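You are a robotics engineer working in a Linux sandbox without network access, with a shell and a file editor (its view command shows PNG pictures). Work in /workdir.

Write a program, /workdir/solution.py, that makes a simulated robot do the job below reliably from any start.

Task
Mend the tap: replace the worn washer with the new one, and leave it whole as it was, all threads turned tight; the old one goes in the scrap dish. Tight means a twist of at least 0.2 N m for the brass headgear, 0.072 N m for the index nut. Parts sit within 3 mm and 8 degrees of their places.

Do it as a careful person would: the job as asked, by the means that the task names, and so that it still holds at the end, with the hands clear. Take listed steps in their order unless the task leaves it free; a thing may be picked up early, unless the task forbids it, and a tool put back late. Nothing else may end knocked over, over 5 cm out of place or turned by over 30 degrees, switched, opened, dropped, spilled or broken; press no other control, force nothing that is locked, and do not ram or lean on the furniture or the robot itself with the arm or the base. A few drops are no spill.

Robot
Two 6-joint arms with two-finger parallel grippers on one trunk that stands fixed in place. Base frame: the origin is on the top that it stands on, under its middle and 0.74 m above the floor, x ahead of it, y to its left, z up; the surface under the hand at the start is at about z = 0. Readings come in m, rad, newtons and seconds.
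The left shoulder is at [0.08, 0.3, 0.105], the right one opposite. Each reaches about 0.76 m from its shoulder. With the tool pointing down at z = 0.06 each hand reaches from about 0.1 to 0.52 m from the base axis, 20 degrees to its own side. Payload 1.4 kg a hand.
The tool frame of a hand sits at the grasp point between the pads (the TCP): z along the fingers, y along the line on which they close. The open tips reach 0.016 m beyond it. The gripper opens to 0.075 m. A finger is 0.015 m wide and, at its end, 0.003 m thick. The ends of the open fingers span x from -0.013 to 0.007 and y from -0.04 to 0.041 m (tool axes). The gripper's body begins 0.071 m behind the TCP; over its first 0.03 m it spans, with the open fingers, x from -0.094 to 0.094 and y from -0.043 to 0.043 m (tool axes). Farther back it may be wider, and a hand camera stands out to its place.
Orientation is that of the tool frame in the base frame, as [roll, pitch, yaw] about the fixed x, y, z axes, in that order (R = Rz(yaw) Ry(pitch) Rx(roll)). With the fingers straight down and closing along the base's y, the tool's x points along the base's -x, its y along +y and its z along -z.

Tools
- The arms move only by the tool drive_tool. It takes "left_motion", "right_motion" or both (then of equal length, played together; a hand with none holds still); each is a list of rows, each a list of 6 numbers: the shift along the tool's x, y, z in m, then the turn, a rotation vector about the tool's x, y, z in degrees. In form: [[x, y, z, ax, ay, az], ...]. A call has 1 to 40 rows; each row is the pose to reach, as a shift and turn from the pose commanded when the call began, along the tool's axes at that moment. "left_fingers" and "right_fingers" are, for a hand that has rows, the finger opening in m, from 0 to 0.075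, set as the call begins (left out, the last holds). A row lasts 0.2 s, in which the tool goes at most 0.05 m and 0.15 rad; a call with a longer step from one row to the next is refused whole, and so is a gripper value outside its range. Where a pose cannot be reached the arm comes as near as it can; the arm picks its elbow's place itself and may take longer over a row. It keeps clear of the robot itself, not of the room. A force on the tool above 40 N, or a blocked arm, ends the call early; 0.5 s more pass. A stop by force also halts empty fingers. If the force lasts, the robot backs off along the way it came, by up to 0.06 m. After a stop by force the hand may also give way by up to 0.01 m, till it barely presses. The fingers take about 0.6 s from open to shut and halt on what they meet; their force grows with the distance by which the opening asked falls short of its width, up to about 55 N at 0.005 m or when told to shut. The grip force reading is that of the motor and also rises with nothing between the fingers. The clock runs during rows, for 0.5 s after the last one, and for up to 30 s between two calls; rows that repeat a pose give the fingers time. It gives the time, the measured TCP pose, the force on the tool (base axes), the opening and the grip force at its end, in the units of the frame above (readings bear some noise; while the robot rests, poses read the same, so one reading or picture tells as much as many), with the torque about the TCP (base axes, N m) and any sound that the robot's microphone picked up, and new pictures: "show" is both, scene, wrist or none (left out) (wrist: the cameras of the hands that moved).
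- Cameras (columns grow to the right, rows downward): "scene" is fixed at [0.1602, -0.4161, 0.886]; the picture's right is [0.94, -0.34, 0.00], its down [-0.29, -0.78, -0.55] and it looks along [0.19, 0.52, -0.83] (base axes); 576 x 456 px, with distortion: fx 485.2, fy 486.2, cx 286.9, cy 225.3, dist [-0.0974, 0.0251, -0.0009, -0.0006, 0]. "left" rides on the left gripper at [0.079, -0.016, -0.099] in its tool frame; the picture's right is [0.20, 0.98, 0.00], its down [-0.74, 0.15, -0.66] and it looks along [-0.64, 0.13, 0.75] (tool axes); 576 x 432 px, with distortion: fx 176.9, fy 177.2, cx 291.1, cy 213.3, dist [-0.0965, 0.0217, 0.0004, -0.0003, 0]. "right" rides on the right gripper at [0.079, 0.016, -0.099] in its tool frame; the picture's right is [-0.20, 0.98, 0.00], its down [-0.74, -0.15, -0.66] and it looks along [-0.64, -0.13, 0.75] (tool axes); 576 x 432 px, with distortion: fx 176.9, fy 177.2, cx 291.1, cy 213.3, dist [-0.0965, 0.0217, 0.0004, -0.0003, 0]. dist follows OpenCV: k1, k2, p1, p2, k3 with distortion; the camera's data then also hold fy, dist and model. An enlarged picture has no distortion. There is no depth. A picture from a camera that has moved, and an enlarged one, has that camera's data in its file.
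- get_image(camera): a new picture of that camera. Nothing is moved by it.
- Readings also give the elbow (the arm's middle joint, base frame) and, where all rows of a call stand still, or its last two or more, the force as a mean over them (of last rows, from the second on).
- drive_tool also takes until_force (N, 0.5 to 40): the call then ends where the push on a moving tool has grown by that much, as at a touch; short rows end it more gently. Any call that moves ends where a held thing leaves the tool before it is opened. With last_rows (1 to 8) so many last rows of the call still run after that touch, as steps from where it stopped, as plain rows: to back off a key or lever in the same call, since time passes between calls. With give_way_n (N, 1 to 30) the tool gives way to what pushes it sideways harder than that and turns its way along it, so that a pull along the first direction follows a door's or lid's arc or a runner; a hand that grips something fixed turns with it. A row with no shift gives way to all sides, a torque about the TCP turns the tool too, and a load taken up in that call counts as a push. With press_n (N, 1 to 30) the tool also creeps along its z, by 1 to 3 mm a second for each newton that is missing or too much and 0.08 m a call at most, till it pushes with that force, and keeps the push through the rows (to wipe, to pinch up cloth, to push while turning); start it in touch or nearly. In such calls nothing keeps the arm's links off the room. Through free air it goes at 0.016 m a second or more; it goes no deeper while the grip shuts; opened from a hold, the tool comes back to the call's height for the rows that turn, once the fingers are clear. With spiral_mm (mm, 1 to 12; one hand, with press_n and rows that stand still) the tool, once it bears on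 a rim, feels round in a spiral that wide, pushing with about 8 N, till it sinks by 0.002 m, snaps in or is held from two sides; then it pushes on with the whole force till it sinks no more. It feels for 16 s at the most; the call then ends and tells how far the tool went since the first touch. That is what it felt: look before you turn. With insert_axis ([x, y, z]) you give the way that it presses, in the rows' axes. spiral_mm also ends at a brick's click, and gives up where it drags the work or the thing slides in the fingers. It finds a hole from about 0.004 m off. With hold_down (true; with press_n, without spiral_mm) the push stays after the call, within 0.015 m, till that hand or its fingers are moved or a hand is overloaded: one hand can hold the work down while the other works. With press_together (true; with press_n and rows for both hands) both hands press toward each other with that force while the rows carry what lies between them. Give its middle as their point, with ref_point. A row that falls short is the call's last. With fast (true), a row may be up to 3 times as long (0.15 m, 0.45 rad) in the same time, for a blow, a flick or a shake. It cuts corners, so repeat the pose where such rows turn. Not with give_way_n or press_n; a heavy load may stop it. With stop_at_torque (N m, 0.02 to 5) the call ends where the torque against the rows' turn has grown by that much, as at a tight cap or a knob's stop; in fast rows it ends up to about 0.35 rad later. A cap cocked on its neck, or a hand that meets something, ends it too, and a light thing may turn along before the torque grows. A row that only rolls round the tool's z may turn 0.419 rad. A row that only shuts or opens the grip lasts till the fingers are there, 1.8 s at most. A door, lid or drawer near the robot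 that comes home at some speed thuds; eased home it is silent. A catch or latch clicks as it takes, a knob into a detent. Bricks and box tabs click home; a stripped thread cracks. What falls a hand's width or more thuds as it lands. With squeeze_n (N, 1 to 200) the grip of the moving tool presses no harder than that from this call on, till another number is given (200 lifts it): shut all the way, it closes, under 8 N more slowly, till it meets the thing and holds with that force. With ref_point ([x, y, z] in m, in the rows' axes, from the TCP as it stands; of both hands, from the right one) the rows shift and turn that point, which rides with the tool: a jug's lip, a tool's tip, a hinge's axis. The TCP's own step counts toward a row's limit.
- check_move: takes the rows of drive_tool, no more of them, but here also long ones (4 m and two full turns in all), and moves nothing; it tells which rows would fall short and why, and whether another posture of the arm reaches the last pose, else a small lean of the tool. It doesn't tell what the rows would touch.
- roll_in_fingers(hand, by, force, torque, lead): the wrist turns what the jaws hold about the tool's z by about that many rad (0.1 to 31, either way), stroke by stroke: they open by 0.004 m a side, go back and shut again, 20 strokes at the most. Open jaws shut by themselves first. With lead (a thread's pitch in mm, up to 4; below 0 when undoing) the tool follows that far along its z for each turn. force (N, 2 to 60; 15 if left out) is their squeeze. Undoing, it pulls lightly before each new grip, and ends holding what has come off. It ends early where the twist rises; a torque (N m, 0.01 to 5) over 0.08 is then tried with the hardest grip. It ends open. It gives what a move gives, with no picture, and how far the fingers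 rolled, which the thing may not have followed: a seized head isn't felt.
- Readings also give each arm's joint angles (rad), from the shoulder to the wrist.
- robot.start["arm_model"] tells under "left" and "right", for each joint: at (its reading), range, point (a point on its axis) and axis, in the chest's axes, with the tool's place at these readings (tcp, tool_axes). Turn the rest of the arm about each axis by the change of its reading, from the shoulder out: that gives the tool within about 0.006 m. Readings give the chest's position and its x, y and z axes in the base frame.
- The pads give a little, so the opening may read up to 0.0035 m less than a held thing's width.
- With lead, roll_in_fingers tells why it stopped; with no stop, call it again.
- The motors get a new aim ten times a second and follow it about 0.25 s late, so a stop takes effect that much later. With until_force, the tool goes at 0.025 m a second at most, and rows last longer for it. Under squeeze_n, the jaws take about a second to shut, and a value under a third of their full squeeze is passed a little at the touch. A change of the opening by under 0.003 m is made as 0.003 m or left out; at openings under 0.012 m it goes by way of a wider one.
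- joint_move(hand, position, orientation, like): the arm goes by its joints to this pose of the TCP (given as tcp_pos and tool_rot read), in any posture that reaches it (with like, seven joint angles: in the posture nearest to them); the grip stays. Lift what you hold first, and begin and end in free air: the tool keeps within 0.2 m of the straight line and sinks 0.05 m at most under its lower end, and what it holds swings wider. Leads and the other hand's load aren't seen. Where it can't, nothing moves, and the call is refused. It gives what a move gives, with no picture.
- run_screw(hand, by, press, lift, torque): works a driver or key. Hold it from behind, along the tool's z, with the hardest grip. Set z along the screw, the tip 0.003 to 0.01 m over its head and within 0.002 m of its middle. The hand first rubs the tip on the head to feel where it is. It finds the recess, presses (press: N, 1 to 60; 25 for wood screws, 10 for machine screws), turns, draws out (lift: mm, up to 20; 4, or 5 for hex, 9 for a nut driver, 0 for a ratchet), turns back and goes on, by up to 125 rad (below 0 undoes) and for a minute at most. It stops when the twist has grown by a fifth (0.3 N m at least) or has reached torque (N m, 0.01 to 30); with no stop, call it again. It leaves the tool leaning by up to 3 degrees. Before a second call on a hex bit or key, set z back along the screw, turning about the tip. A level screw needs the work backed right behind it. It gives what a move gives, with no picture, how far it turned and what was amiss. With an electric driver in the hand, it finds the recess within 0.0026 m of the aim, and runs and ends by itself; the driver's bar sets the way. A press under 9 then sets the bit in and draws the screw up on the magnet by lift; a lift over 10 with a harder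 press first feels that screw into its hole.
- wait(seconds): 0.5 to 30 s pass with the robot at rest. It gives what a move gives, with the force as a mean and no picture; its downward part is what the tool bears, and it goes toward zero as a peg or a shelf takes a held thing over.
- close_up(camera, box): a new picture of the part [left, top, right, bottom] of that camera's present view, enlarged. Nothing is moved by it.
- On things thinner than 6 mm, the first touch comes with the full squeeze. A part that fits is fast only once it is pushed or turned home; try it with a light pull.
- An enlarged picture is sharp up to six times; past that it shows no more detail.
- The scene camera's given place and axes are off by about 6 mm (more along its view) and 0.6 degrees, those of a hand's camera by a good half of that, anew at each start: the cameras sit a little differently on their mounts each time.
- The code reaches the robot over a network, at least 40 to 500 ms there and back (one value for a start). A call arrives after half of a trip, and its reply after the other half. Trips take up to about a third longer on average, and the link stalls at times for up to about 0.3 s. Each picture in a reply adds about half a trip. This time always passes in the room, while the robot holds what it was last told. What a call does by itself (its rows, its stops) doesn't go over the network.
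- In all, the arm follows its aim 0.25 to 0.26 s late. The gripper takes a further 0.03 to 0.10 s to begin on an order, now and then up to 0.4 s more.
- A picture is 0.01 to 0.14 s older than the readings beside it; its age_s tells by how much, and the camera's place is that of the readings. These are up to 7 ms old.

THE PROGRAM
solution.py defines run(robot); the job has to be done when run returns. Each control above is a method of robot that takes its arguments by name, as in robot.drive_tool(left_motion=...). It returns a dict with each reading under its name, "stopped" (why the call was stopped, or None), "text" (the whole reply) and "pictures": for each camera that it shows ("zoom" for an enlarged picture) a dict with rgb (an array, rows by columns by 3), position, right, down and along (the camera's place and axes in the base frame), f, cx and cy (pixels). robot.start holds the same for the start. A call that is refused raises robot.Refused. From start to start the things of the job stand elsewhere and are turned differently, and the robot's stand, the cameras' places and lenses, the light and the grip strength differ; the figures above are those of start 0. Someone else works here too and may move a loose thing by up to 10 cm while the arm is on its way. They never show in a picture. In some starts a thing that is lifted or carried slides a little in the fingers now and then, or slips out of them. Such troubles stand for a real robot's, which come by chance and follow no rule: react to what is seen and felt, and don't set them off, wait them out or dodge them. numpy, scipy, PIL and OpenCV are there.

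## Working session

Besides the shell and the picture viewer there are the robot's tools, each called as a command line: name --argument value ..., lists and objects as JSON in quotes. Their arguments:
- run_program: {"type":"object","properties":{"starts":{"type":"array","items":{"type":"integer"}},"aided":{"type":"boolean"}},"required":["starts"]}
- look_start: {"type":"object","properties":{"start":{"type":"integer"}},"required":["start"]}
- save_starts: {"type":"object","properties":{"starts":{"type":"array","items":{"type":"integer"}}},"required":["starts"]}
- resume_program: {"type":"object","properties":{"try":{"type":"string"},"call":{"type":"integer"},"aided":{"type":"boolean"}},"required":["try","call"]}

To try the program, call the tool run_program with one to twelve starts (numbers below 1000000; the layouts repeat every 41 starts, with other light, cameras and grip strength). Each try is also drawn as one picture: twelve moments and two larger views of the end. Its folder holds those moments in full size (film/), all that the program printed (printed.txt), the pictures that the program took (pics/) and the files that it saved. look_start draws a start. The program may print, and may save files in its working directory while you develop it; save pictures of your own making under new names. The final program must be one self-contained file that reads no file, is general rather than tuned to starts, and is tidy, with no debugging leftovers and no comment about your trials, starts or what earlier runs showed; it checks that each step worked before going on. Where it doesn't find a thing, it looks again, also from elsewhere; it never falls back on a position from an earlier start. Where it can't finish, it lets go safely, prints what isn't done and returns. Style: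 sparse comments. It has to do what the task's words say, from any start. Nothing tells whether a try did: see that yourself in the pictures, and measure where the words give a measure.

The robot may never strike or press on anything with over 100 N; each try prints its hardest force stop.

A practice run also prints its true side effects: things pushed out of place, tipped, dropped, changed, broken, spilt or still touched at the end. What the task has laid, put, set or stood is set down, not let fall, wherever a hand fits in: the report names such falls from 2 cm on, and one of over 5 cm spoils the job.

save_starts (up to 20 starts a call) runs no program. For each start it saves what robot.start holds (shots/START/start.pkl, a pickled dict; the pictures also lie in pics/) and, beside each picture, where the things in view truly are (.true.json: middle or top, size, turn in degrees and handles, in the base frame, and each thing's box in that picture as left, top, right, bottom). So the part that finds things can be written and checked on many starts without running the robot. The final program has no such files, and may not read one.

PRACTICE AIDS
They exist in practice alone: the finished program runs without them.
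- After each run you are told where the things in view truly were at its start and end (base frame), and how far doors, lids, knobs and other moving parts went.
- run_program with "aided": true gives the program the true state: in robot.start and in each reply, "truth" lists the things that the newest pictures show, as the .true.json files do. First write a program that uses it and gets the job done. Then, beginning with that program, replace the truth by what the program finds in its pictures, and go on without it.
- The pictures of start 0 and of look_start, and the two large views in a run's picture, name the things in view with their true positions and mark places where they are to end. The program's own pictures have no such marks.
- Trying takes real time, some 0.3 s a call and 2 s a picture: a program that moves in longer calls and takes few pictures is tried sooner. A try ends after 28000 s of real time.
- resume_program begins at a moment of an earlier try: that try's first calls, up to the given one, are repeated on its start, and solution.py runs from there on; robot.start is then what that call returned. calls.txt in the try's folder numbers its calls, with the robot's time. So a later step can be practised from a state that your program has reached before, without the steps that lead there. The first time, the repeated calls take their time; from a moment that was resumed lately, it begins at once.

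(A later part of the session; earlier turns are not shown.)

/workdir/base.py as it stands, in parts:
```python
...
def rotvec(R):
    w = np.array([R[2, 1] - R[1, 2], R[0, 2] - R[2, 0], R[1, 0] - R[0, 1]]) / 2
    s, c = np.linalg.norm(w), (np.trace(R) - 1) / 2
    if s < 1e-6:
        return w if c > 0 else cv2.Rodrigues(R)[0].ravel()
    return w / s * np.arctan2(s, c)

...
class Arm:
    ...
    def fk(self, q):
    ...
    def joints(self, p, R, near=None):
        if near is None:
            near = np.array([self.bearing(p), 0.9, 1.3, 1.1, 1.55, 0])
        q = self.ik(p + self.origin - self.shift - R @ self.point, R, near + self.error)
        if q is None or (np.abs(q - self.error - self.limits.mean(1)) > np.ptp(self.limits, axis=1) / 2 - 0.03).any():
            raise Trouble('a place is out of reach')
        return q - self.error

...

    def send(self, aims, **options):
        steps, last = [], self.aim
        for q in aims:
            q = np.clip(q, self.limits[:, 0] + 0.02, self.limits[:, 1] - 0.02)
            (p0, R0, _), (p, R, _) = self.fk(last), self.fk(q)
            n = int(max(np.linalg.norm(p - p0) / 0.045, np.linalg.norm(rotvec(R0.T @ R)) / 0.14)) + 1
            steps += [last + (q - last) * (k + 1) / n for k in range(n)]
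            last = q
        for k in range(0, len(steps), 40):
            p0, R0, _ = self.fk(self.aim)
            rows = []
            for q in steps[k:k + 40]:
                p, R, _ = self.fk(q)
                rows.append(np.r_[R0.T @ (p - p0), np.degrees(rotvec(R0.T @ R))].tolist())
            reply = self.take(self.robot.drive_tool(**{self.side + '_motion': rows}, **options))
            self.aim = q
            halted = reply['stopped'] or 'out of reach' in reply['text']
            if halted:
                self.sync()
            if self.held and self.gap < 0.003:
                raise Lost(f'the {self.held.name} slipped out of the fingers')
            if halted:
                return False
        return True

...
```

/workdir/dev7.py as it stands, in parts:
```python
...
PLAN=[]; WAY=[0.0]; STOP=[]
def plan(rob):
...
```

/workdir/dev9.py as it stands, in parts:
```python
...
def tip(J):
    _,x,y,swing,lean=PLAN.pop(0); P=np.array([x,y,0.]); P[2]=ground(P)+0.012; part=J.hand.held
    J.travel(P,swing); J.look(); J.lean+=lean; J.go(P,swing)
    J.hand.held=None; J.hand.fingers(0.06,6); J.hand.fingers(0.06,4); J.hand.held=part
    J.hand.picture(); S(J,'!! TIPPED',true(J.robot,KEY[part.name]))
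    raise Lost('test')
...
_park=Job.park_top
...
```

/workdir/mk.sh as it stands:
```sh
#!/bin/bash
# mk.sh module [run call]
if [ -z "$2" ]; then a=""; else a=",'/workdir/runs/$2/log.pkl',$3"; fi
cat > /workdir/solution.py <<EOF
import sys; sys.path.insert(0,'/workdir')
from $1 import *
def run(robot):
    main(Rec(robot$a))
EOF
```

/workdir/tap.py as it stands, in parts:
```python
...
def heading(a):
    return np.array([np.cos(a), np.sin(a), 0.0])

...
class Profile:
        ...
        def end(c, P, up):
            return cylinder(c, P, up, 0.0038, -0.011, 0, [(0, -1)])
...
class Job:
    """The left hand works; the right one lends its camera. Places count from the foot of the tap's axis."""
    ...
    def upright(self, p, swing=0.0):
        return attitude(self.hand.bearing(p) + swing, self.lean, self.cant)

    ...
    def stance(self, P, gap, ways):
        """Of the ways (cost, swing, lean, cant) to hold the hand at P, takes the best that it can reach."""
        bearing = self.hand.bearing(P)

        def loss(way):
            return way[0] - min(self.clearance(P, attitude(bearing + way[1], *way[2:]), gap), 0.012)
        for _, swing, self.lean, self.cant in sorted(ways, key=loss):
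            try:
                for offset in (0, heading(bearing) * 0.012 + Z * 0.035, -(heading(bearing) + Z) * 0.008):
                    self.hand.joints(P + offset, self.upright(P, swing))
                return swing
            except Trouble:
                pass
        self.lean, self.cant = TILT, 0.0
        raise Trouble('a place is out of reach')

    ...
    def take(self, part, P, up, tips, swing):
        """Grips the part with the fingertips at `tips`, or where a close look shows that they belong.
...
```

```bash
cd /workdir && cat dev9.py; cat dev7.py; cat scen.txt; tail -12 runs/048_start132/dev.txt | cut -c1-260; echo; tail -12 runs/048_start135/dev.txt | cut -c1-260
```

```text
"""The top or the new washer is let go tilted, so that it falls over; the test ends once it is held upright again."""
import dev, dev7
from dev import *
from dev7 import PLAN, plan
Arm.send=dev7._send
def tip(J):
    _,x,y,swing,lean=PLAN.pop(0); P=np.array([x,y,0.]); P[2]=ground(P)+0.012; part=J.hand.held
    J.travel(P,swing); J.look(); J.lean+=lean; J.go(P,swing)
    J.hand.held=None; J.hand.fingers(0.06,6); J.hand.fingers(0.06,4); J.hand.held=part
    J.hand.picture(); S(J,'!! TIPPED',true(J.robot,KEY[part.name]))
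    raise Lost('test')
def over(J): raise Trouble('the test is over')
_park=Job.park_top
def main(rob):
    plan(rob)
    if PLAN[0][0]=='top':
        Job.park_top=lambda J: tip(J) if PLAN else _park(J)
        Job.remove_washer=over
    else:
        Job.open_tap=lambda J:(J.find_tap(),J.find_fingertips())
        Job.remove_washer=lambda J:None
        Job.seat_washer=lambda J: tip(J) if PLAN else over(J)
    dev.main(rob)
"""Deliberate drops: the fingers open and shut again after the held part has been carried a given way."""
import dev, json, fcntl, os
from dev import *
PLAN=[]; WAY=[0.0]; STOP=[]
def plan(rob):
    if rob.old:
        p=json.load(open(os.path.dirname(rob.path)+'/plan.json'))
    else:
        with open('/workdir/scen.txt','r+') as f:
            fcntl.flock(f,fcntl.LOCK_EX); L=f.read().split('\n'); f.seek(0); f.truncate(); f.write('\n'.join(L[1:]))
        p=json.loads(L[0])
    if rob.r is not None: json.dump(p,open('plan.json','w'))
    PLAN[:]=p; print('plan',p)
STEP=['']
for n in ['open_tap','remove_washer','fit_washer','close_tap']:
    def wrap_step(n=n,f=getattr(Job,n)):
        def g(J): STEP[0]=n; return f(J)
        setattr(Job,n,g)
    wrap_step()
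trace(Job,'hold',lambda J,r,*a: WAY.__setitem__(0,0.0))
_send=Arm.send
def send(arm,aims,**o):
    if arm.held and PLAN and PLAN[0][0]==STEP[0]:
        last=arm.aim
        for k,q in enumerate(aims):
            WAY[0]+=np.linalg.norm(arm.fk(q)[0]-arm.fk(last)[0]); last=q
            if WAY[0]>PLAN[0][1]:
                PLAN.pop(0); held=arm.held
                _send(arm,list(aims[:k+1])+[q]*2); arm.held=None
                S(JOB[-1],'!! DROP',held.name,state(arm))
                arm.fingers(arm.gap+0.012,3); arm.fingers(0); arm.held=held
                S(JOB[-1],'!! DROPPED',state(arm),true(arm.robot,KEY[held.name],*(['nut'] if held is TOP else [])))
                return _send(arm,[q])
    return _send(arm,aims,**o)
Arm.send=send
def screw_in(J): raise Trouble('the test is over')
def main(rob):
    plan(rob)
    if STOP: Job.screw_in=screw_in
    dev.main(rob)
95 look p [ -0.1 100.  165.2] yaw 0 tilt 15.3 side -0.5 gap 34.5 Tz 0.01
98 look p [  9.7 101.4 164.5] yaw -34 tilt 15.0 side -0.2 gap 34.5 Tz 0.01
99 confirm top of the tap [  9.3 104.1  21.1] up [-99.  -7.  15.] 0.207 headgear [-32 102  29] y-80 t84
99 spot top of the tap [  9.3 104.1  21.1] up [-99.  -7.  15.] 0.207 headgear [-32 102  29] y-80 t84
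99 == stand_back None t 0
99 stance [-70.4  98.6  33.1] 3.813838796102254
99 == stand_back None t 0
101   ## left hand out of reach, approached as far as the arm can: row 3 (row 3: the arm would meet the robot's body; short by 0.019 m and 0.0 rad)
103   ## left hand out of reach, approached as far as the arm can: row 1 (row 1: the arm would meet the robot's body; short by 0.022 m and 0.035 rad)
105   ## left hand out of reach, approached as far as the arm can: row 1 (row 1: the arm would meet the robot's body; short by 0.022 m and 0.035 rad)
108 == stand_back None t 241
108 END headgear [-32 102  29] y-80 t84 | handle [-52 101  31] y-80 t84 | nut [-70 100  33] y-80 t84 | new [  -1 -104   29] y12 t0 | worn [ 0  0 65] y-90 t0 | seal [ 0  0 69] y-90 t0 | dish [  0 176  20] y-91 t0

160   ## stops so far: 1, the hardest at 50 N
161   ## left hand out of reach, approached as far as the arm can: row 2 (row 2: the arm would meet the other arm; short by 0.007 m and 0.105 rad)
161   ## stops so far: 1, the hardest at 50 N
162   ## stops so far: 1, the hardest at 50 N
163   ## heard: thud
163   ## stops so far: 1, the hardest at 50 N
164   ## left hand out of reach, approached as far as the arm can: row 2 (row 2: the arm would meet the other arm; short by 0.01 m and 0.017 rad)
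164   ## the left forearm leant on something, up to 4 N
164   ## stops so far: 1, the hardest at 50 N
165   ## stops so far: 1, the hardest at 50 N
165 == stand_back None t 259
165 END headgear [  1   0 100] y-71 t0 | handle [  1   0 121] y-70 t0 | nut [  1   0 139] y-70 t0 | new [ -24 -106   16] y115 t100 | dish [  0 175  20] y-90 t0
```

```bash
cd /workdir && cp tap.py tap_v8.py && cp base.py base_v8.py && python - <<'EOF'
b=open('base.py').read()
old='''            p0, R0, _ = self.fk(self.aim)
            rows = []
            for q in steps[k:k + 40]:
                p, R, _ = self.fk(q)
                rows.append(np.r_[R0.T @ (p - p0), np.degrees(rotvec(R0.T @ R))].tolist())
            reply = self.take(self.robot.drive_tool(**{self.side + '_motion': rows}, **options))
            self.aim = q
'''
new='''            reply = self.take(self.robot.drive_tool(**self.motion(steps[k:k + 40]), **options))
            self.aim = steps[k:k + 40][-1]
'''
assert old in b
b=b.replace(old,new)
old='''    def send(self, aims, **options):
'''
new='''    def motion(self, postures):
        p0, R0, _ = self.fk(self.aim)
        return {self.side + '_motion': [np.r_[R0.T @ (p - p0), np.degrees(rotvec(R0.T @ R))].tolist()
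                                        for p, R, _ in map(self.fk, postures)]}

    def has_room(self, postures):
        """Whether the robot's body and other arm leave room for these postures."""
        return 'would meet' not in self.robot.check_move(**self.motion(postures))['text']

    def send(self, aims, **options):
'''
b=b.replace(old,new)
open('base.py','w').write(b)
t=open('tap.py').read()
old='''        for _, swing, self.lean, self.cant in sorted(ways, key=loss):
            try:
                for offset in (0, heading(bearing) * 0.012 + Z * 0.035, -(heading(bearing) + Z) * 0.008):
                    self.hand.joints(P + offset, self.upright(P, swing))
                return swing
            except Trouble:
                pass
'''
new='''        offsets = [heading(bearing) * 0.012 + Z * 0.035, 0, -(heading(bearing) + Z) * 0.008]
        for _, swing, self.lean, self.cant in sorted(ways, key=loss):
            try:
                postures = [self.hand.joints(P + offset, self.upright(P, swing)) for offset in offsets]
            except Trouble:
                continue
            if abs(self.lean) < 0.4 and abs(swing) < 1 or self.hand.has_room(postures):
                return swing
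'''
assert old in t
t=t.replace(old,new)
open('tap.py','w').write(t)
EOF
cat devkit.py | head -120; cat runs/048_start132/plan.json; echo; cat runs/048_start135/plan.json; ls runs | tail -30
```

```text
"""Development wrapper: records every reply, replays them offline, prints the truth."""
import pickle,os,sys,time,glob,numpy as np,cv2,traceback
np.set_printoptions(precision=1,suppress=True,linewidth=220)
def pack(r):
    r=dict(r); r['pictures']={k:dict(p,rgb=cv2.imencode('.png',np.asarray(p['rgb']))[1]) for k,p in (r.get('pictures') or {}).items()}; return r
def unpack(r):
    r=dict(r); r['pictures']={k:dict(p,rgb=cv2.imdecode(p['rgb'],1)) for k,p in r['pictures'].items()}; return r
def records(path):
    out=[]
    with open(path,'rb') as f:
        while True:
            try: out.append(pickle.load(f))
            except EOFError: return out
class End(BaseException): pass
class Rec:
    def __init__(s,robot,old=None,upto=None,quiet=False):
        s.r=robot; s.path=old; s.n=0; s.truth={}; s.fresh={}; s.quiet=quiet
        s.old=records(old)[:None if upto is None else upto+1] if old else []
        s.Refused=robot.Refused if robot else RuntimeError
        s.f=open('log.pkl','wb') if robot else None
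        s.start=unpack(s.old[0][2]) if s.old else robot.start
        s.note('start',{},s.start)
    def note(s,name,k,r):
        for t in r.get('truth') or []: s.truth[t['name']]=t; s.fresh[t['name']]=s.n
        s.last=r
        if s.f: pickle.dump(s.old[s.n] if s.n<len(s.old) else (name,k,pack(r)),s.f); s.f.flush()
    @property
    def live(s): return s.r is None or s.n>=len(s.old)-1
    def __getattr__(s,name):
        if name.startswith('__'): raise AttributeError
        def f(**k):
            if s.n+1<len(s.old):
                n0,k0,r=s.old[s.n+1]
                if n0!=name: raise End(f'replay differs at {s.n+1}: {name} for {n0}')
                r=unpack(r)
            elif s.r is None: raise End('end of log')
            else: r=getattr(s.r,name)(**k)
            s.n+=1; s.note(name,k,r)
            if name in ('drive_tool','wait','joint_move') and s.live and not s.quiet:
                for l in r['text'].split('\n'):
                    if not l.startswith(('t:','left_','right_','chest','left joints','right joints')) and l.strip(): say(s,'  ##',l[:160])
            return r
        return f
def say(rob,*a):
    if rob.live: print(rob.n,*a,**(dict(file=open('dev.txt','a')) if rob.r is not None else {}))
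def state(arm):
    p,R=arm.pose(); yaw=np.degrees(np.arctan2(-R[0,1],R[1,1]))
    return f"p {p*1000} yaw {yaw:.0f} tilt {np.degrees(np.arctan2(-R[2,0],-R[2,2])):.1f} side {np.degrees(np.arcsin(R[2,1])):.1f} gap {arm.gap*1000:.1f} Tz {arm.torque[2]:.2f}"
def true(rob,*names):
    o=np.array(rob.start_tap); out=[]
    for n in names:
        t=[v for k,v in rob.truth.items() if n in k]; f=[v for k,v in rob.fresh.items() if n in k]
        if t: t=t[0]; out.append(f"{n}{'' if f[0]>=rob.n-1 else '(old)'} {np.round((np.array(t['centre'])-o)*1000).astype(int)} y{t['yaw']:.0f} t{t['tilt']:.0f}")
    return ' | '.join(out)
def trace(cls,name,after):
    f=getattr(cls,name)
    def g(self,*a,**k):
        r=f(self,*a,**k); after(self,r,*a,**k); return r
    setattr(cls,name,g)
def tap_of(rob):
    rob.start_tap=np.r_[rob.truth['index nut']['centre'][:2],0] if 'index nut' in rob.truth else np.zeros(3)
[["top", 0.04, 0.055, -0.6, 0.5]]
[["new", -0.05, -0.12, -1.5, 0.8]]040_start25
040_start26
041_start20
041_start22
041_start26
042_start101
042_start102
042_start103
042_start104
042_start105
042_start106
043_start20
044_start26
045_start26
046_start107
046_start108
046_start123
046_start124
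047_start125
047_start126
047_start127
047_start128
047_start129
047_start130
048_start131
048_start132
048_start133
048_start134
048_start135
049_start0
```

```bash
cd /workdir && cat > dev10.py <<'EOF'
"""The top or the new washer is let go tilted, so that it falls over; the job then runs to its end."""
import dev, dev7
from dev9 import *
_seat=Job.seat_washer
def main(rob):
    plan(rob)
    if PLAN[0][0]=='top':
        Job.park_top=lambda J: tip(J) if PLAN else dev9._park(J)
        Job.remove_washer=over
    else:
        Job.seat_washer=lambda J: tip(J) if PLAN else _seat(J)
        Job.close_tap=over
    dev.main(rob)
import dev9
EOF
./mk.sh dev10; cat > scen.txt <<'EOF'
[["top", 0.04, 0.055, -0.6, 0.5]]
[["new", -0.05, -0.12, -1.0, 0.6]]
[["new", -0.02, -0.10, 0.5, 0.6]]
[["new", 0.0, -0.05, 0.0, 0.6]]
[["new", -0.04, -0.11, -0.4, 0.6]]
[["new", -0.03, -0.09, 1.0, 0.5]]
EOF
```

```text
(no output)
```

run_program --starts '[132,135,136,137,138,139]' --aided true

```text
start 132: the program ran to its end; ended at 370 s after 183 calls; force stops 0; side effects: none; picture: runs/050_start132/film.png
truly, at the start (base frame, m): new washer middle [0.324, 0.096, 0.029], turned 12.0 degrees; brass headgear middle [0.325, 0.2, 0.1], turned -90.0 degrees; chrome shroud middle [0.325, 0.2, 0.086], turned -90.0 degrees; cross handle middle [0.325, 0.2, 0.121], turned -90.0 degrees; marker ring middle [0.325, 0.2, 0.129], turned -90.0 degrees; index nut middle [0.325, 0.2, 0.139], turned -90.0 degrees; tap scrap top [0.325, 0.375, 0.013], turned -90.0 degrees; red shorts middle [0.362, -0.195, 0.033], its own corners (two of the hem, then the upper outer ends) [[0.313, -0.184, 0.001], [0.319, -0.302, 0.001], [0.428, -0.314, 0.004], [0.454, -0.166,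 0.003]], the middle of its top edge [0.383, -0.271, 0.001], 18% lying open; scrap dish middle [0.325, 0.375, 0.02], turned -90.0 degrees; spare tap body middle [0.308, 0.2, 0.039], turned -90.0 degrees; tap mending board middle [0.295, 0.2, 0.005], turned -90.0 degrees; tap leaflet middle [0.632, 0.22, 0.133], turned -100.0 degrees; tea towel middle [0.672, -0.161, 0.191], its own corners [[0.806, -0.15, 0.088], [0.561, -0.15, 0.066], [0.543, -0.172, 0.082], [0.783, -0.166, 0.065]], 10% lying open; teal t-shirt middle [0.369, 0.625, 0.035], its own corners (two of the hem, then the upper outer ends) [[0.288, 0.63, 0.002], [0.364, 0.648, 0.001], [0.385, 0.527, 0.001], [0.308, 0.698, 0.003]], the middle of its top edge [0.461, 0.572, 0.002], 17% lying open; tea towel middle [0.734, -0.159, -0.104], its own corners [[0.877, -0.149, -0.205], [0.611, -0.146, -0.229], [0.592, -0.165, -0.205], [0.863, -0.168, -0.225]], 10% lying open
truly, at the end (base frame, m): new washer middle [0.324, 0.199, 0.065], turned 5.0 degrees; fibre seal middle [0.325, 0.2, 0.069], turned -90.0 degrees; brass headgear middle [0.366, 0.255, 0.064], turned -17.0 degrees; chrome shroud middle [0.366, 0.255, 0.051], turned -17.0 degrees; cross handle middle [0.366, 0.255, 0.085], turned -15.0 degrees; marker ring middle [0.366, 0.255, 0.093], turned -15.0 degrees; index nut middle [0.366, 0.255, 0.103], turned -13.0 degrees; worn washer middle [0.323, 0.373, 0.033], turned -57.0 degrees; tap scrap top [0.325, 0.375, 0.013], turned -90.0 degrees; spare tap body middle [0.308, 0.2, 0.039], turned -90.0 degrees; tap mending board middle [0.295, 0.2, 0.005], turned -90.0 degrees; scrap dish middle [0.325, 0.375, 0.02], turned -90.0 degrees; red shorts middle [0.362, -0.195, 0.033], its own corners (two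 of the hem, then the upper outer ends) [[0.313, -0.184, 0.001], [0.319, -0.302, 0.001], [0.428, -0.314, 0.004], [0.454, -0.166, 0.003]], the middle of its top edge [0.383, -0.271, 0.001], 18% lying open; tap leaflet middle [0.632, 0.22, 0.133], turned -100.0 degrees; tea towel middle [0.672, -0.161, 0.191], its own corners [[0.806, -0.15, 0.088], [0.561, -0.15, 0.066], [0.543, -0.172, 0.082], [0.783, -0.166, 0.065]], 10% lying open
plan [['new', -0.04, -0.11, -0.4, 0.6]]
Stopped, as the test is over. Not done: screw the top back in; tighten both threads

start 135: the program ran to its end; ended at 413 s after 213 calls; force stops 0; side effects: none; picture: runs/050_start135/film.png
truly, at the start (base frame, m): new washer middle [0.389, -0.137, 0.029], turned -11.0 degrees; chrome shroud middle [0.375, 0.1, 0.086], turned -90.0 degrees; cross handle middle [0.375, 0.1, 0.121], turned -90.0 degrees; index nut middle [0.375, 0.1, 0.139], turned -90.0 degrees; tap scrap top [0.375, 0.275, 0.013], turned -90.0 degrees; red shorts middle [0.411, -0.294, 0.033], its own corners (two of the hem, then the upper outer ends) [[0.363, -0.284, 0.001], [0.369, -0.402, 0.001], [0.478, -0.414, 0.005], [0.504, -0.266, 0.003]], the middle of its top edge [0.433, -0.371, 0.001], 18% lying open; scrap dish middle [0.375, 0.275, 0.02], turned -90.0 degrees; spare tap body middle [0.358, 0.1, 0.039], turned -90.0 degrees; tap mending board middle [0.345, 0.1, 0.005], turned -90.0 degrees; teal t-shirt middle [0.419, 0.525, 0.035], its own corners (two of the hem, then the upper outer ends) [[0.338, 0.53, 0.002], [0.414, 0.548, 0.001], [0.435, 0.427, 0.001], [0.358, 0.598, 0.003]], the middle of its top edge [0.511, 0.472, 0.002], 17% lying open; tea towel middle [0.722, -0.261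, 0.191], its own corners [[0.856, -0.25, 0.088], [0.611, -0.25, 0.066], [0.593, -0.272, 0.082], [0.833, -0.266, 0.065]], 10% lying open; tap leaflet middle [0.669, 0.058, 0.133], turned -86.0 degrees; tea towel middle [0.784, -0.259, -0.104], its own corners [[0.927, -0.249, -0.205], [0.661, -0.246, -0.229], [0.642, -0.265, -0.205], [0.913, -0.268, -0.225]], 10% lying open
truly, at the end (base frame, m): new washer middle [0.375, 0.099, 0.065], turned 70.0 degrees; fibre seal middle [0.375, 0.1, 0.069], turned -91.0 degrees; brass headgear middle [0.417, 0.157, 0.064], turned 32.0 degrees; chrome shroud middle [0.416, 0.157, 0.051], turned 32.0 degrees; cross handle middle [0.417, 0.157, 0.085], turned 33.0 degrees; marker ring middle [0.417, 0.157, 0.093], turned 34.0 degrees; index nut middle [0.417, 0.157, 0.103], turned 36.0 degrees; worn washer middle [0.374, 0.275, 0.033], turned -63.0 degrees; tap scrap top [0.375, 0.275, 0.013], turned -90.0 degrees; spare tap body middle [0.358, 0.1, 0.039], turned -90.0 degrees; tap mending board middle [0.345, 0.1, 0.005], turned -90.0 degrees; scrap dish middle [0.375, 0.275, 0.02], turned -90.0 degrees; red shorts middle [0.411, -0.294, 0.033], its own corners (two of the hem, then the upper outer ends) [[0.363, -0.284, 0.001], [0.369, -0.402, 0.001], [0.478, -0.414, 0.004], [0.504, -0.266, 0.003]], the middle of its top edge [0.433, -0.371, 0.001], 18% lying open; tap leaflet middle [0.669, 0.058, 0.133], turned -86.0 degrees; tea towel middle [0.722, -0.261, 0.191], its own corners [[0.856, -0.25, 0.088], [0.611, -0.25, 0.066], [0.593, -0.272, 0.082], [0.833, -0.266, 0.065]], 10% lying open
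plan [['new', -0.03, -0.09, 1.0, 0.5]]
Stopped, as the test is over. Not done: screw the top back in; tighten both threads

start 136: the program ran to its end; ended at 402 s after 185 calls; force stops 0; side effects: none; picture: runs/050_start136/film.png
truly, at the start (base frame, m): new washer middle [0.325, 0.077, 0.029], turned -109.0 degrees; brass headgear middle [0.325, 0.2, 0.1], turned -90.0 degrees; chrome shroud middle [0.325, 0.2, 0.086], turned -90.0 degrees; cross handle middle [0.325, 0.2, 0.121], turned -90.0 degrees; marker ring middle [0.325, 0.2, 0.129], turned -90.0 degrees; index nut middle [0.325, 0.2, 0.139], turned -90.0 degrees; tap scrap top [0.325, 0.375, 0.013], turned -90.0 degrees; red shorts middle [0.362, -0.195, 0.033], its own corners (two of the hem, then the upper outer ends) [[0.313, -0.184, 0.001], [0.319, -0.302, 0.001], [0.428, -0.314, 0.004], [0.454, -0.166, 0.003]], the middle of its top edge [0.383, -0.271, 0.001], 18% lying open; scrap dish middle [0.325, 0.375, 0.02], turned -90.0 degrees; spare tap body middle [0.308, 0.2, 0.039], turned -90.0 degrees; tap mending board middle [0.295, 0.2, 0.005], turned -90.0 degrees; tap leaflet middle [0.633, 0.234, 0.133], turned -99.0 degrees; tea towel middle [0.672, -0.161, 0.191], its own corners [[0.806, -0.15, 0.088], [0.561, -0.15, 0.066], [0.543, -0.172, 0.082], [0.783, -0.166, 0.065]], 10% lying open; teal t-shirt middle [0.369, 0.625, 0.035], its own corners (two of the hem, then the upper outer ends) [[0.288, 0.63, 0.002], [0.364, 0.648, 0.001], [0.385, 0.527, 0.001], [0.308, 0.698, 0.003]], the middle of its top edge [0.461, 0.572, 0.002], 17% lying open; tea towel middle [0.734, -0.159, -0.104], its own corners [[0.877, -0.149, -0.205], [0.611, -0.146, -0.229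], [0.592, -0.165, -0.205], [0.863, -0.168, -0.225]], 10% lying open
truly, at the end (base frame, m): new washer middle [0.324, 0.199, 0.065], turned -147.0 degrees; fibre seal middle [0.325, 0.2, 0.069], turned -90.0 degrees; brass headgear middle [0.366, 0.256, 0.064], turned -16.0 degrees; chrome shroud middle [0.366, 0.256, 0.051], turned -15.0 degrees; cross handle middle [0.366, 0.256, 0.085], turned -14.0 degrees; marker ring middle [0.366, 0.256, 0.093], turned -14.0 degrees; index nut middle [0.366, 0.256, 0.103], turned -12.0 degrees; worn washer middle [0.322, 0.374, 0.033], turned -57.0 degrees; tap scrap top [0.325, 0.375, 0.013], turned -90.0 degrees; spare tap body middle [0.308, 0.2, 0.039], turned -90.0 degrees; tap mending board middle [0.295, 0.2, 0.005], turned -90.0 degrees; scrap dish middle [0.325, 0.375, 0.02], turned -90.0 degrees; red shorts middle [0.362, -0.195, 0.033], its own corners (two of the hem, then the upper outer ends) [[0.313, -0.184, 0.001], [0.319, -0.302, 0.001], [0.428, -0.314, 0.004], [0.454, -0.166, 0.003]], the middle of its top edge [0.383, -0.271, 0.001], 18% lying open; tap leaflet middle [0.633, 0.234, 0.133], turned -99.0 degrees; tea towel middle [0.672, -0.161, 0.191], its own corners [[0.806, -0.15, 0.088], [0.561, -0.15, 0.066], [0.543, -0.172, 0.082], [0.783, -0.166, 0.065]], 10% lying open
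plan [['new', -0.05, -0.12, -1.0, 0.6]]
Stopped, as the test is over. Not done: screw the top back in; tighten both threads

start 137: the program ran to its end; ended at 372 s after 156 calls; force stops 0; side effects: none; picture: runs/050_start137/film.png
truly, at the start (base frame, m): new washer middle [0.352, 0.016, 0.029], turned -73.0 degrees; brass headgear middle [0.325, 0.15, 0.1], turned -90.0 degrees; chrome shroud middle [0.325, 0.15, 0.086], turned -90.0 degrees; cross handle middle [0.325, 0.15, 0.121], turned -90.0 degrees; marker ring middle [0.325, 0.15, 0.129], turned -90.0 degrees; index nut middle [0.325, 0.15, 0.139], turned -90.0 degrees; tap scrap top [0.325, 0.325, 0.013], turned -90.0 degrees; red shorts middle [0.362, -0.245, 0.033], its own corners (two of the hem, then the upper outer ends) [[0.313, -0.234, 0.001], [0.319, -0.352, 0.001], [0.428, -0.364, 0.004], [0.454, -0.216, 0.003]], the middle of its top edge [0.383, -0.321, 0.001], 18% lying open; scrap dish middle [0.325, 0.325, 0.02], turned -90.0 degrees; spare tap body middle [0.308, 0.15, 0.039], turned -90.0 degrees; tap mending board middle [0.295, 0.15, 0.005], turned -90.0 degrees; tap leaflet middle [0.627, 0.178, 0.133], turned -90.0 degrees; tea towel middle [0.672, -0.211, 0.191], its own corners [[0.806, -0.2, 0.088], [0.561, -0.2, 0.066], [0.543, -0.222, 0.082], [0.783, -0.216, 0.065]], 10% lying open; teal t-shirt middle [0.369, 0.575, 0.035], its own corners (two of the hem, then the upper outer ends) [[0.288, 0.58, 0.002], [0.364, 0.598, 0.001], [0.385, 0.477, 0.001], [0.308, 0.648, 0.003]], the middle of its top edge [0.461, 0.522, 0.002], 17% lying open; tea towel middle [0.734, -0.209, -0.104], its own corners [[0.877, -0.199, -0.205], [0.611, -0.196, -0.229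], [0.592, -0.215, -0.205], [0.863, -0.218, -0.225]], 10% lying open
truly, at the end (base frame, m): new washer middle [0.352, 0.016, 0.029], turned -72.0 degrees; fibre seal middle [0.325, 0.15, 0.069], turned -90.0 degrees; brass headgear middle [0.368, 0.205, 0.064], turned 140.0 degrees; chrome shroud middle [0.368, 0.205, 0.051], turned 171.0 degrees; cross handle middle [0.368, 0.205, 0.085], turned 141.0 degrees; marker ring middle [0.367, 0.205, 0.093], turned 141.0 degrees; index nut middle [0.368, 0.205, 0.103], turned 143.0 degrees; worn washer middle [0.325, 0.15, 0.065], turned -90.0 degrees; tap scrap top [0.327, 0.33, 0.013], turned -92.0 degrees; spare tap body middle [0.308, 0.15, 0.039], turned -90.0 degrees; tap mending board middle [0.295, 0.15, 0.005], turned -90.0 degrees; scrap dish middle [0.327, 0.33, 0.02], turned -92.0 degrees; red shorts middle [0.362, -0.245, 0.033], its own corners (two of the hem, then the upper outer ends) [[0.313, -0.234, 0.001], [0.319, -0.352, 0.001], [0.428, -0.364, 0.004], [0.454, -0.216, 0.003]], the middle of its top edge [0.383, -0.321, 0.001], 18% lying open; tap leaflet middle [0.627, 0.178, 0.133], turned -90.0 degrees; teal t-shirt middle [0.369, 0.575, 0.035], its own corners (two of the hem, then the upper outer ends) [[0.288, 0.58, 0.002], [0.364, 0.598, 0.001], [0.385, 0.477, 0.001], [0.308, 0.648, 0.003]], the middle of its top edge [0.461, 0.522, 0.002], 17% lying open; tea towel middle [0.672, -0.211, 0.191], its own corners [[0.806, -0.2, 0.088], [0.561, -0.2, 0.066], [0.543, -0.222, 0.082], [0.783, -0.216, 0.065]], 10% lying open
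plan [['top', 0.04, 0.055, -0.6, 0.5]]
Stopped, as the test is over. Not done: put the worn washer in the scrap dish; fit the new washer; screw the top back in; tighten both threads

start 138: the program ran to its end; ended at 398 s after 195 calls; force stops 0; side effects: none; picture: runs/050_start138/film.png
truly, at the start (base frame, m): new washer middle [0.416, -0.012, 0.029], turned -141.0 degrees; brass headgear middle [0.325, 0.15, 0.1], turned -90.0 degrees; chrome shroud middle [0.325, 0.15, 0.086], turned -90.0 degrees; cross handle middle [0.325, 0.15, 0.121], turned -90.0 degrees; marker ring middle [0.325, 0.15, 0.129], turned -90.0 degrees; index nut middle [0.325, 0.15, 0.139], turned -90.0 degrees; tap scrap top [0.325, 0.325, 0.013], turned -90.0 degrees; red shorts middle [0.362, -0.245, 0.033], its own corners (two of the hem, then the upper outer ends) [[0.313, -0.234, 0.001], [0.319, -0.352, 0.001], [0.428, -0.364, 0.004], [0.454, -0.216, 0.003]], the middle of its top edge [0.383, -0.321, 0.001], 18% lying open; scrap dish middle [0.325, 0.325, 0.02], turned -90.0 degrees; spare tap body middle [0.308, 0.15, 0.039], turned -90.0 degrees; tap mending board middle [0.295, 0.15, 0.005], turned -90.0 degrees; tap leaflet middle [0.625, 0.166, 0.133], turned -79.0 degrees; teal t-shirt middle [0.369, 0.575, 0.035], its own corners (two of the hem, then the upper outer ends) [[0.288, 0.58, 0.002], [0.364, 0.598, 0.001], [0.385, 0.477, 0.001], [0.308, 0.648, 0.003]], the middle of its top edge [0.461, 0.522, 0.002], 17% lying open; tea towel middle [0.676, -0.202, 0.191], its own corners [[0.814, -0.198, 0.087], [0.566, -0.188, 0.065], [0.539, -0.213, 0.082], [0.79, -0.211, 0.064]], 9% lying open; tea towel middle [0.737, -0.202, -0.104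], its own corners [[0.884, -0.193, -0.208], [0.611, -0.184, -0.23], [0.591, -0.207, -0.205], [0.87, -0.213, -0.224]], 11% lying open
truly, at the end (base frame, m): new washer middle [0.325, 0.15, 0.065], turned 135.0 degrees; fibre seal middle [0.326, 0.151, 0.069], turned -90.0 degrees; brass headgear middle [0.366, 0.205, 0.064], turned -21.0 degrees; chrome shroud middle [0.366, 0.205, 0.051], turned -21.0 degrees; cross handle middle [0.366, 0.205, 0.085], turned -20.0 degrees; marker ring middle [0.366, 0.205, 0.093], turned -20.0 degrees; index nut middle [0.366, 0.205, 0.103], turned -18.0 degrees; worn washer middle [0.328, 0.325, 0.033], turned -53.0 degrees; tap scrap top [0.325, 0.325, 0.013], turned -90.0 degrees; spare tap body middle [0.308, 0.15, 0.039], turned -90.0 degrees; tap mending board middle [0.295, 0.15, 0.005], turned -90.0 degrees; red shorts middle [0.362, -0.245, 0.033], its own corners (two of the hem, then the upper outer ends) [[0.313, -0.234, 0.001], [0.319, -0.352, 0.001], [0.428, -0.364, 0.004], [0.454, -0.216, 0.003]], the middle of its top edge [0.383, -0.321, 0.001], 18% lying open; scrap dish middle [0.325, 0.325, 0.02], turned -90.0 degrees; tap leaflet middle [0.625, 0.166, 0.133], turned -79.0 degrees; tea towel middle [0.676, -0.202, 0.191], its own corners [[0.814, -0.198, 0.087], [0.566, -0.188, 0.065], [0.539, -0.213, 0.082], [0.79, -0.211, 0.064]], 9% lying open
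plan [['new', 0.0, -0.05, 0.0, 0.6]]
Stopped, as the test is over. Not done: screw the top back in; tighten both threads

start 139: the program ran to its end; ended at 414 s after 182 calls; force stops 0; side effects: none; picture: runs/050_start139/film.png
truly, at the start (base frame, m): new washer middle [0.425, -0.024, 0.029], turned 108.0 degrees; brass headgear middle [0.375, 0.15, 0.1], turned -90.0 degrees; chrome shroud middle [0.375, 0.15, 0.086], turned -90.0 degrees; cross handle middle [0.375, 0.15, 0.121], turned -90.0 degrees; marker ring middle [0.375, 0.15, 0.129], turned -90.0 degrees; index nut middle [0.375, 0.15, 0.139], turned -90.0 degrees; tap scrap top [0.375, 0.325, 0.013], turned -90.0 degrees; red shorts middle [0.412, -0.245, 0.033], its own corners (two of the hem, then the upper outer ends) [[0.363, -0.234, 0.001], [0.369, -0.352, 0.001], [0.478, -0.364, 0.004], [0.504, -0.216, 0.003]], the middle of its top edge [0.433, -0.321, 0.001], 18% lying open; scrap dish middle [0.375, 0.325, 0.02], turned -90.0 degrees; spare tap body middle [0.358, 0.15, 0.039], turned -90.0 degrees; tap mending board middle [0.345, 0.15, 0.005], turned -90.0 degrees; teal t-shirt middle [0.419, 0.575, 0.035], its own corners (two of the hem, then the upper outer ends) [[0.338, 0.58, 0.002], [0.414, 0.598, 0.001], [0.435, 0.477, 0.001], [0.358, 0.648, 0.003]], the middle of its top edge [0.511, 0.522, 0.002], 17% lying open; tap leaflet middle [0.68, 0.139, 0.133], turned -98.0 degrees; tea towel middle [0.722, -0.211, 0.191], its own corners [[0.856, -0.2, 0.088], [0.611, -0.2, 0.066], [0.593, -0.222, 0.082], [0.833, -0.216, 0.065]], 10% lying open
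truly, at the end (base frame, m): new washer middle [0.375, 0.149, 0.065], turned 152.0 degrees; fibre seal middle [0.375, 0.15, 0.069], turned -90.0 degrees; brass headgear middle [0.416, 0.206, 0.064], turned -19.0 degrees; chrome shroud middle [0.416, 0.205, 0.051], turned -19.0 degrees; cross handle middle [0.416, 0.206, 0.085], turned -17.0 degrees; marker ring middle [0.416, 0.206, 0.093], turned -17.0 degrees; index nut middle [0.416, 0.206, 0.103], turned -15.0 degrees; worn washer middle [0.373, 0.324, 0.033], turned -60.0 degrees; tap scrap top [0.375, 0.325, 0.013], turned -90.0 degrees; spare tap body middle [0.358, 0.15, 0.039], turned -90.0 degrees; tap mending board middle [0.345, 0.15, 0.005], turned -90.0 degrees; scrap dish middle [0.375, 0.325, 0.02], turned -90.0 degrees; red shorts middle [0.412, -0.245, 0.033], its own corners (two of the hem, then the upper outer ends) [[0.363, -0.234, 0.001], [0.369, -0.352, 0.001], [0.478, -0.364, 0.004], [0.504, -0.216, 0.003]], the middle of its top edge [0.433, -0.321, 0.001], 18% lying open; tap leaflet middle [0.68, 0.139, 0.133], turned -98.0 degrees; tea towel middle [0.722, -0.211, 0.191], its own corners [[0.856, -0.2, 0.088], [0.611, -0.2, 0.066], [0.593, -0.222, 0.082], [0.833, -0.216, 0.065]], 10% lying open
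plan [['new', -0.02, -0.1, 0.5, 0.6]]
Stopped, as the test is over. Not done: screw the top back in; tighten both threads
```

```bash
cd /workdir && for s in 132 135 136 137 138 139; do echo == $s; grep -E "TIPPED|take_lying|stand_up|LOST|##" runs/050_start$s/dev.txt | cut -c1-170 | head -8; done
```

```text
== 132
137 !! TIPPED new [ -45 -111   29] y-18 t0
== 135
171 !! TIPPED new [-33 -95  29] y54 t0
== 136
136 !! TIPPED new [ -52 -117   29] y-171 t0
== 137
79 !! TIPPED headgear [  3 108  33] y6 t73
98 take_lying p [-18.1 130.9  52.2] yaw -40 tilt 34.2 side 3.2 gap 33.6 Tz 0.05
131 == stand_up None t 325
131 take_lying p [43.3 54.7 96.6] yaw -16 tilt 39.9 side 0.1 gap 34.2 Tz 0.03
== 138
148 !! TIPPED new [ -2 -54  43] y-129 t0
== 139
141 !! TIPPED new [-28 -93  29] y136 t0
```

```bash
cd /workdir && sed -i 's/P\[2\]=ground(P)+0.012/P[2]=ground(P)+(0.012 if J.hand.held is TOP else 0.02)/' dev9.py && cat > scen.txt <<'EOF'
[["new", 0.0, -0.13, -0.5, 0.95]]
[["new", 0.02, -0.11, 0.4, 0.95]]
[["new", 0.02, -0.05, 0.0, 0.9]]
[["new", 0.03, -0.15, 0.0, 0.95]]
[["new", 0.0, -0.16, -0.8, 0.9]]
EOF
```

```text
(no output)
```

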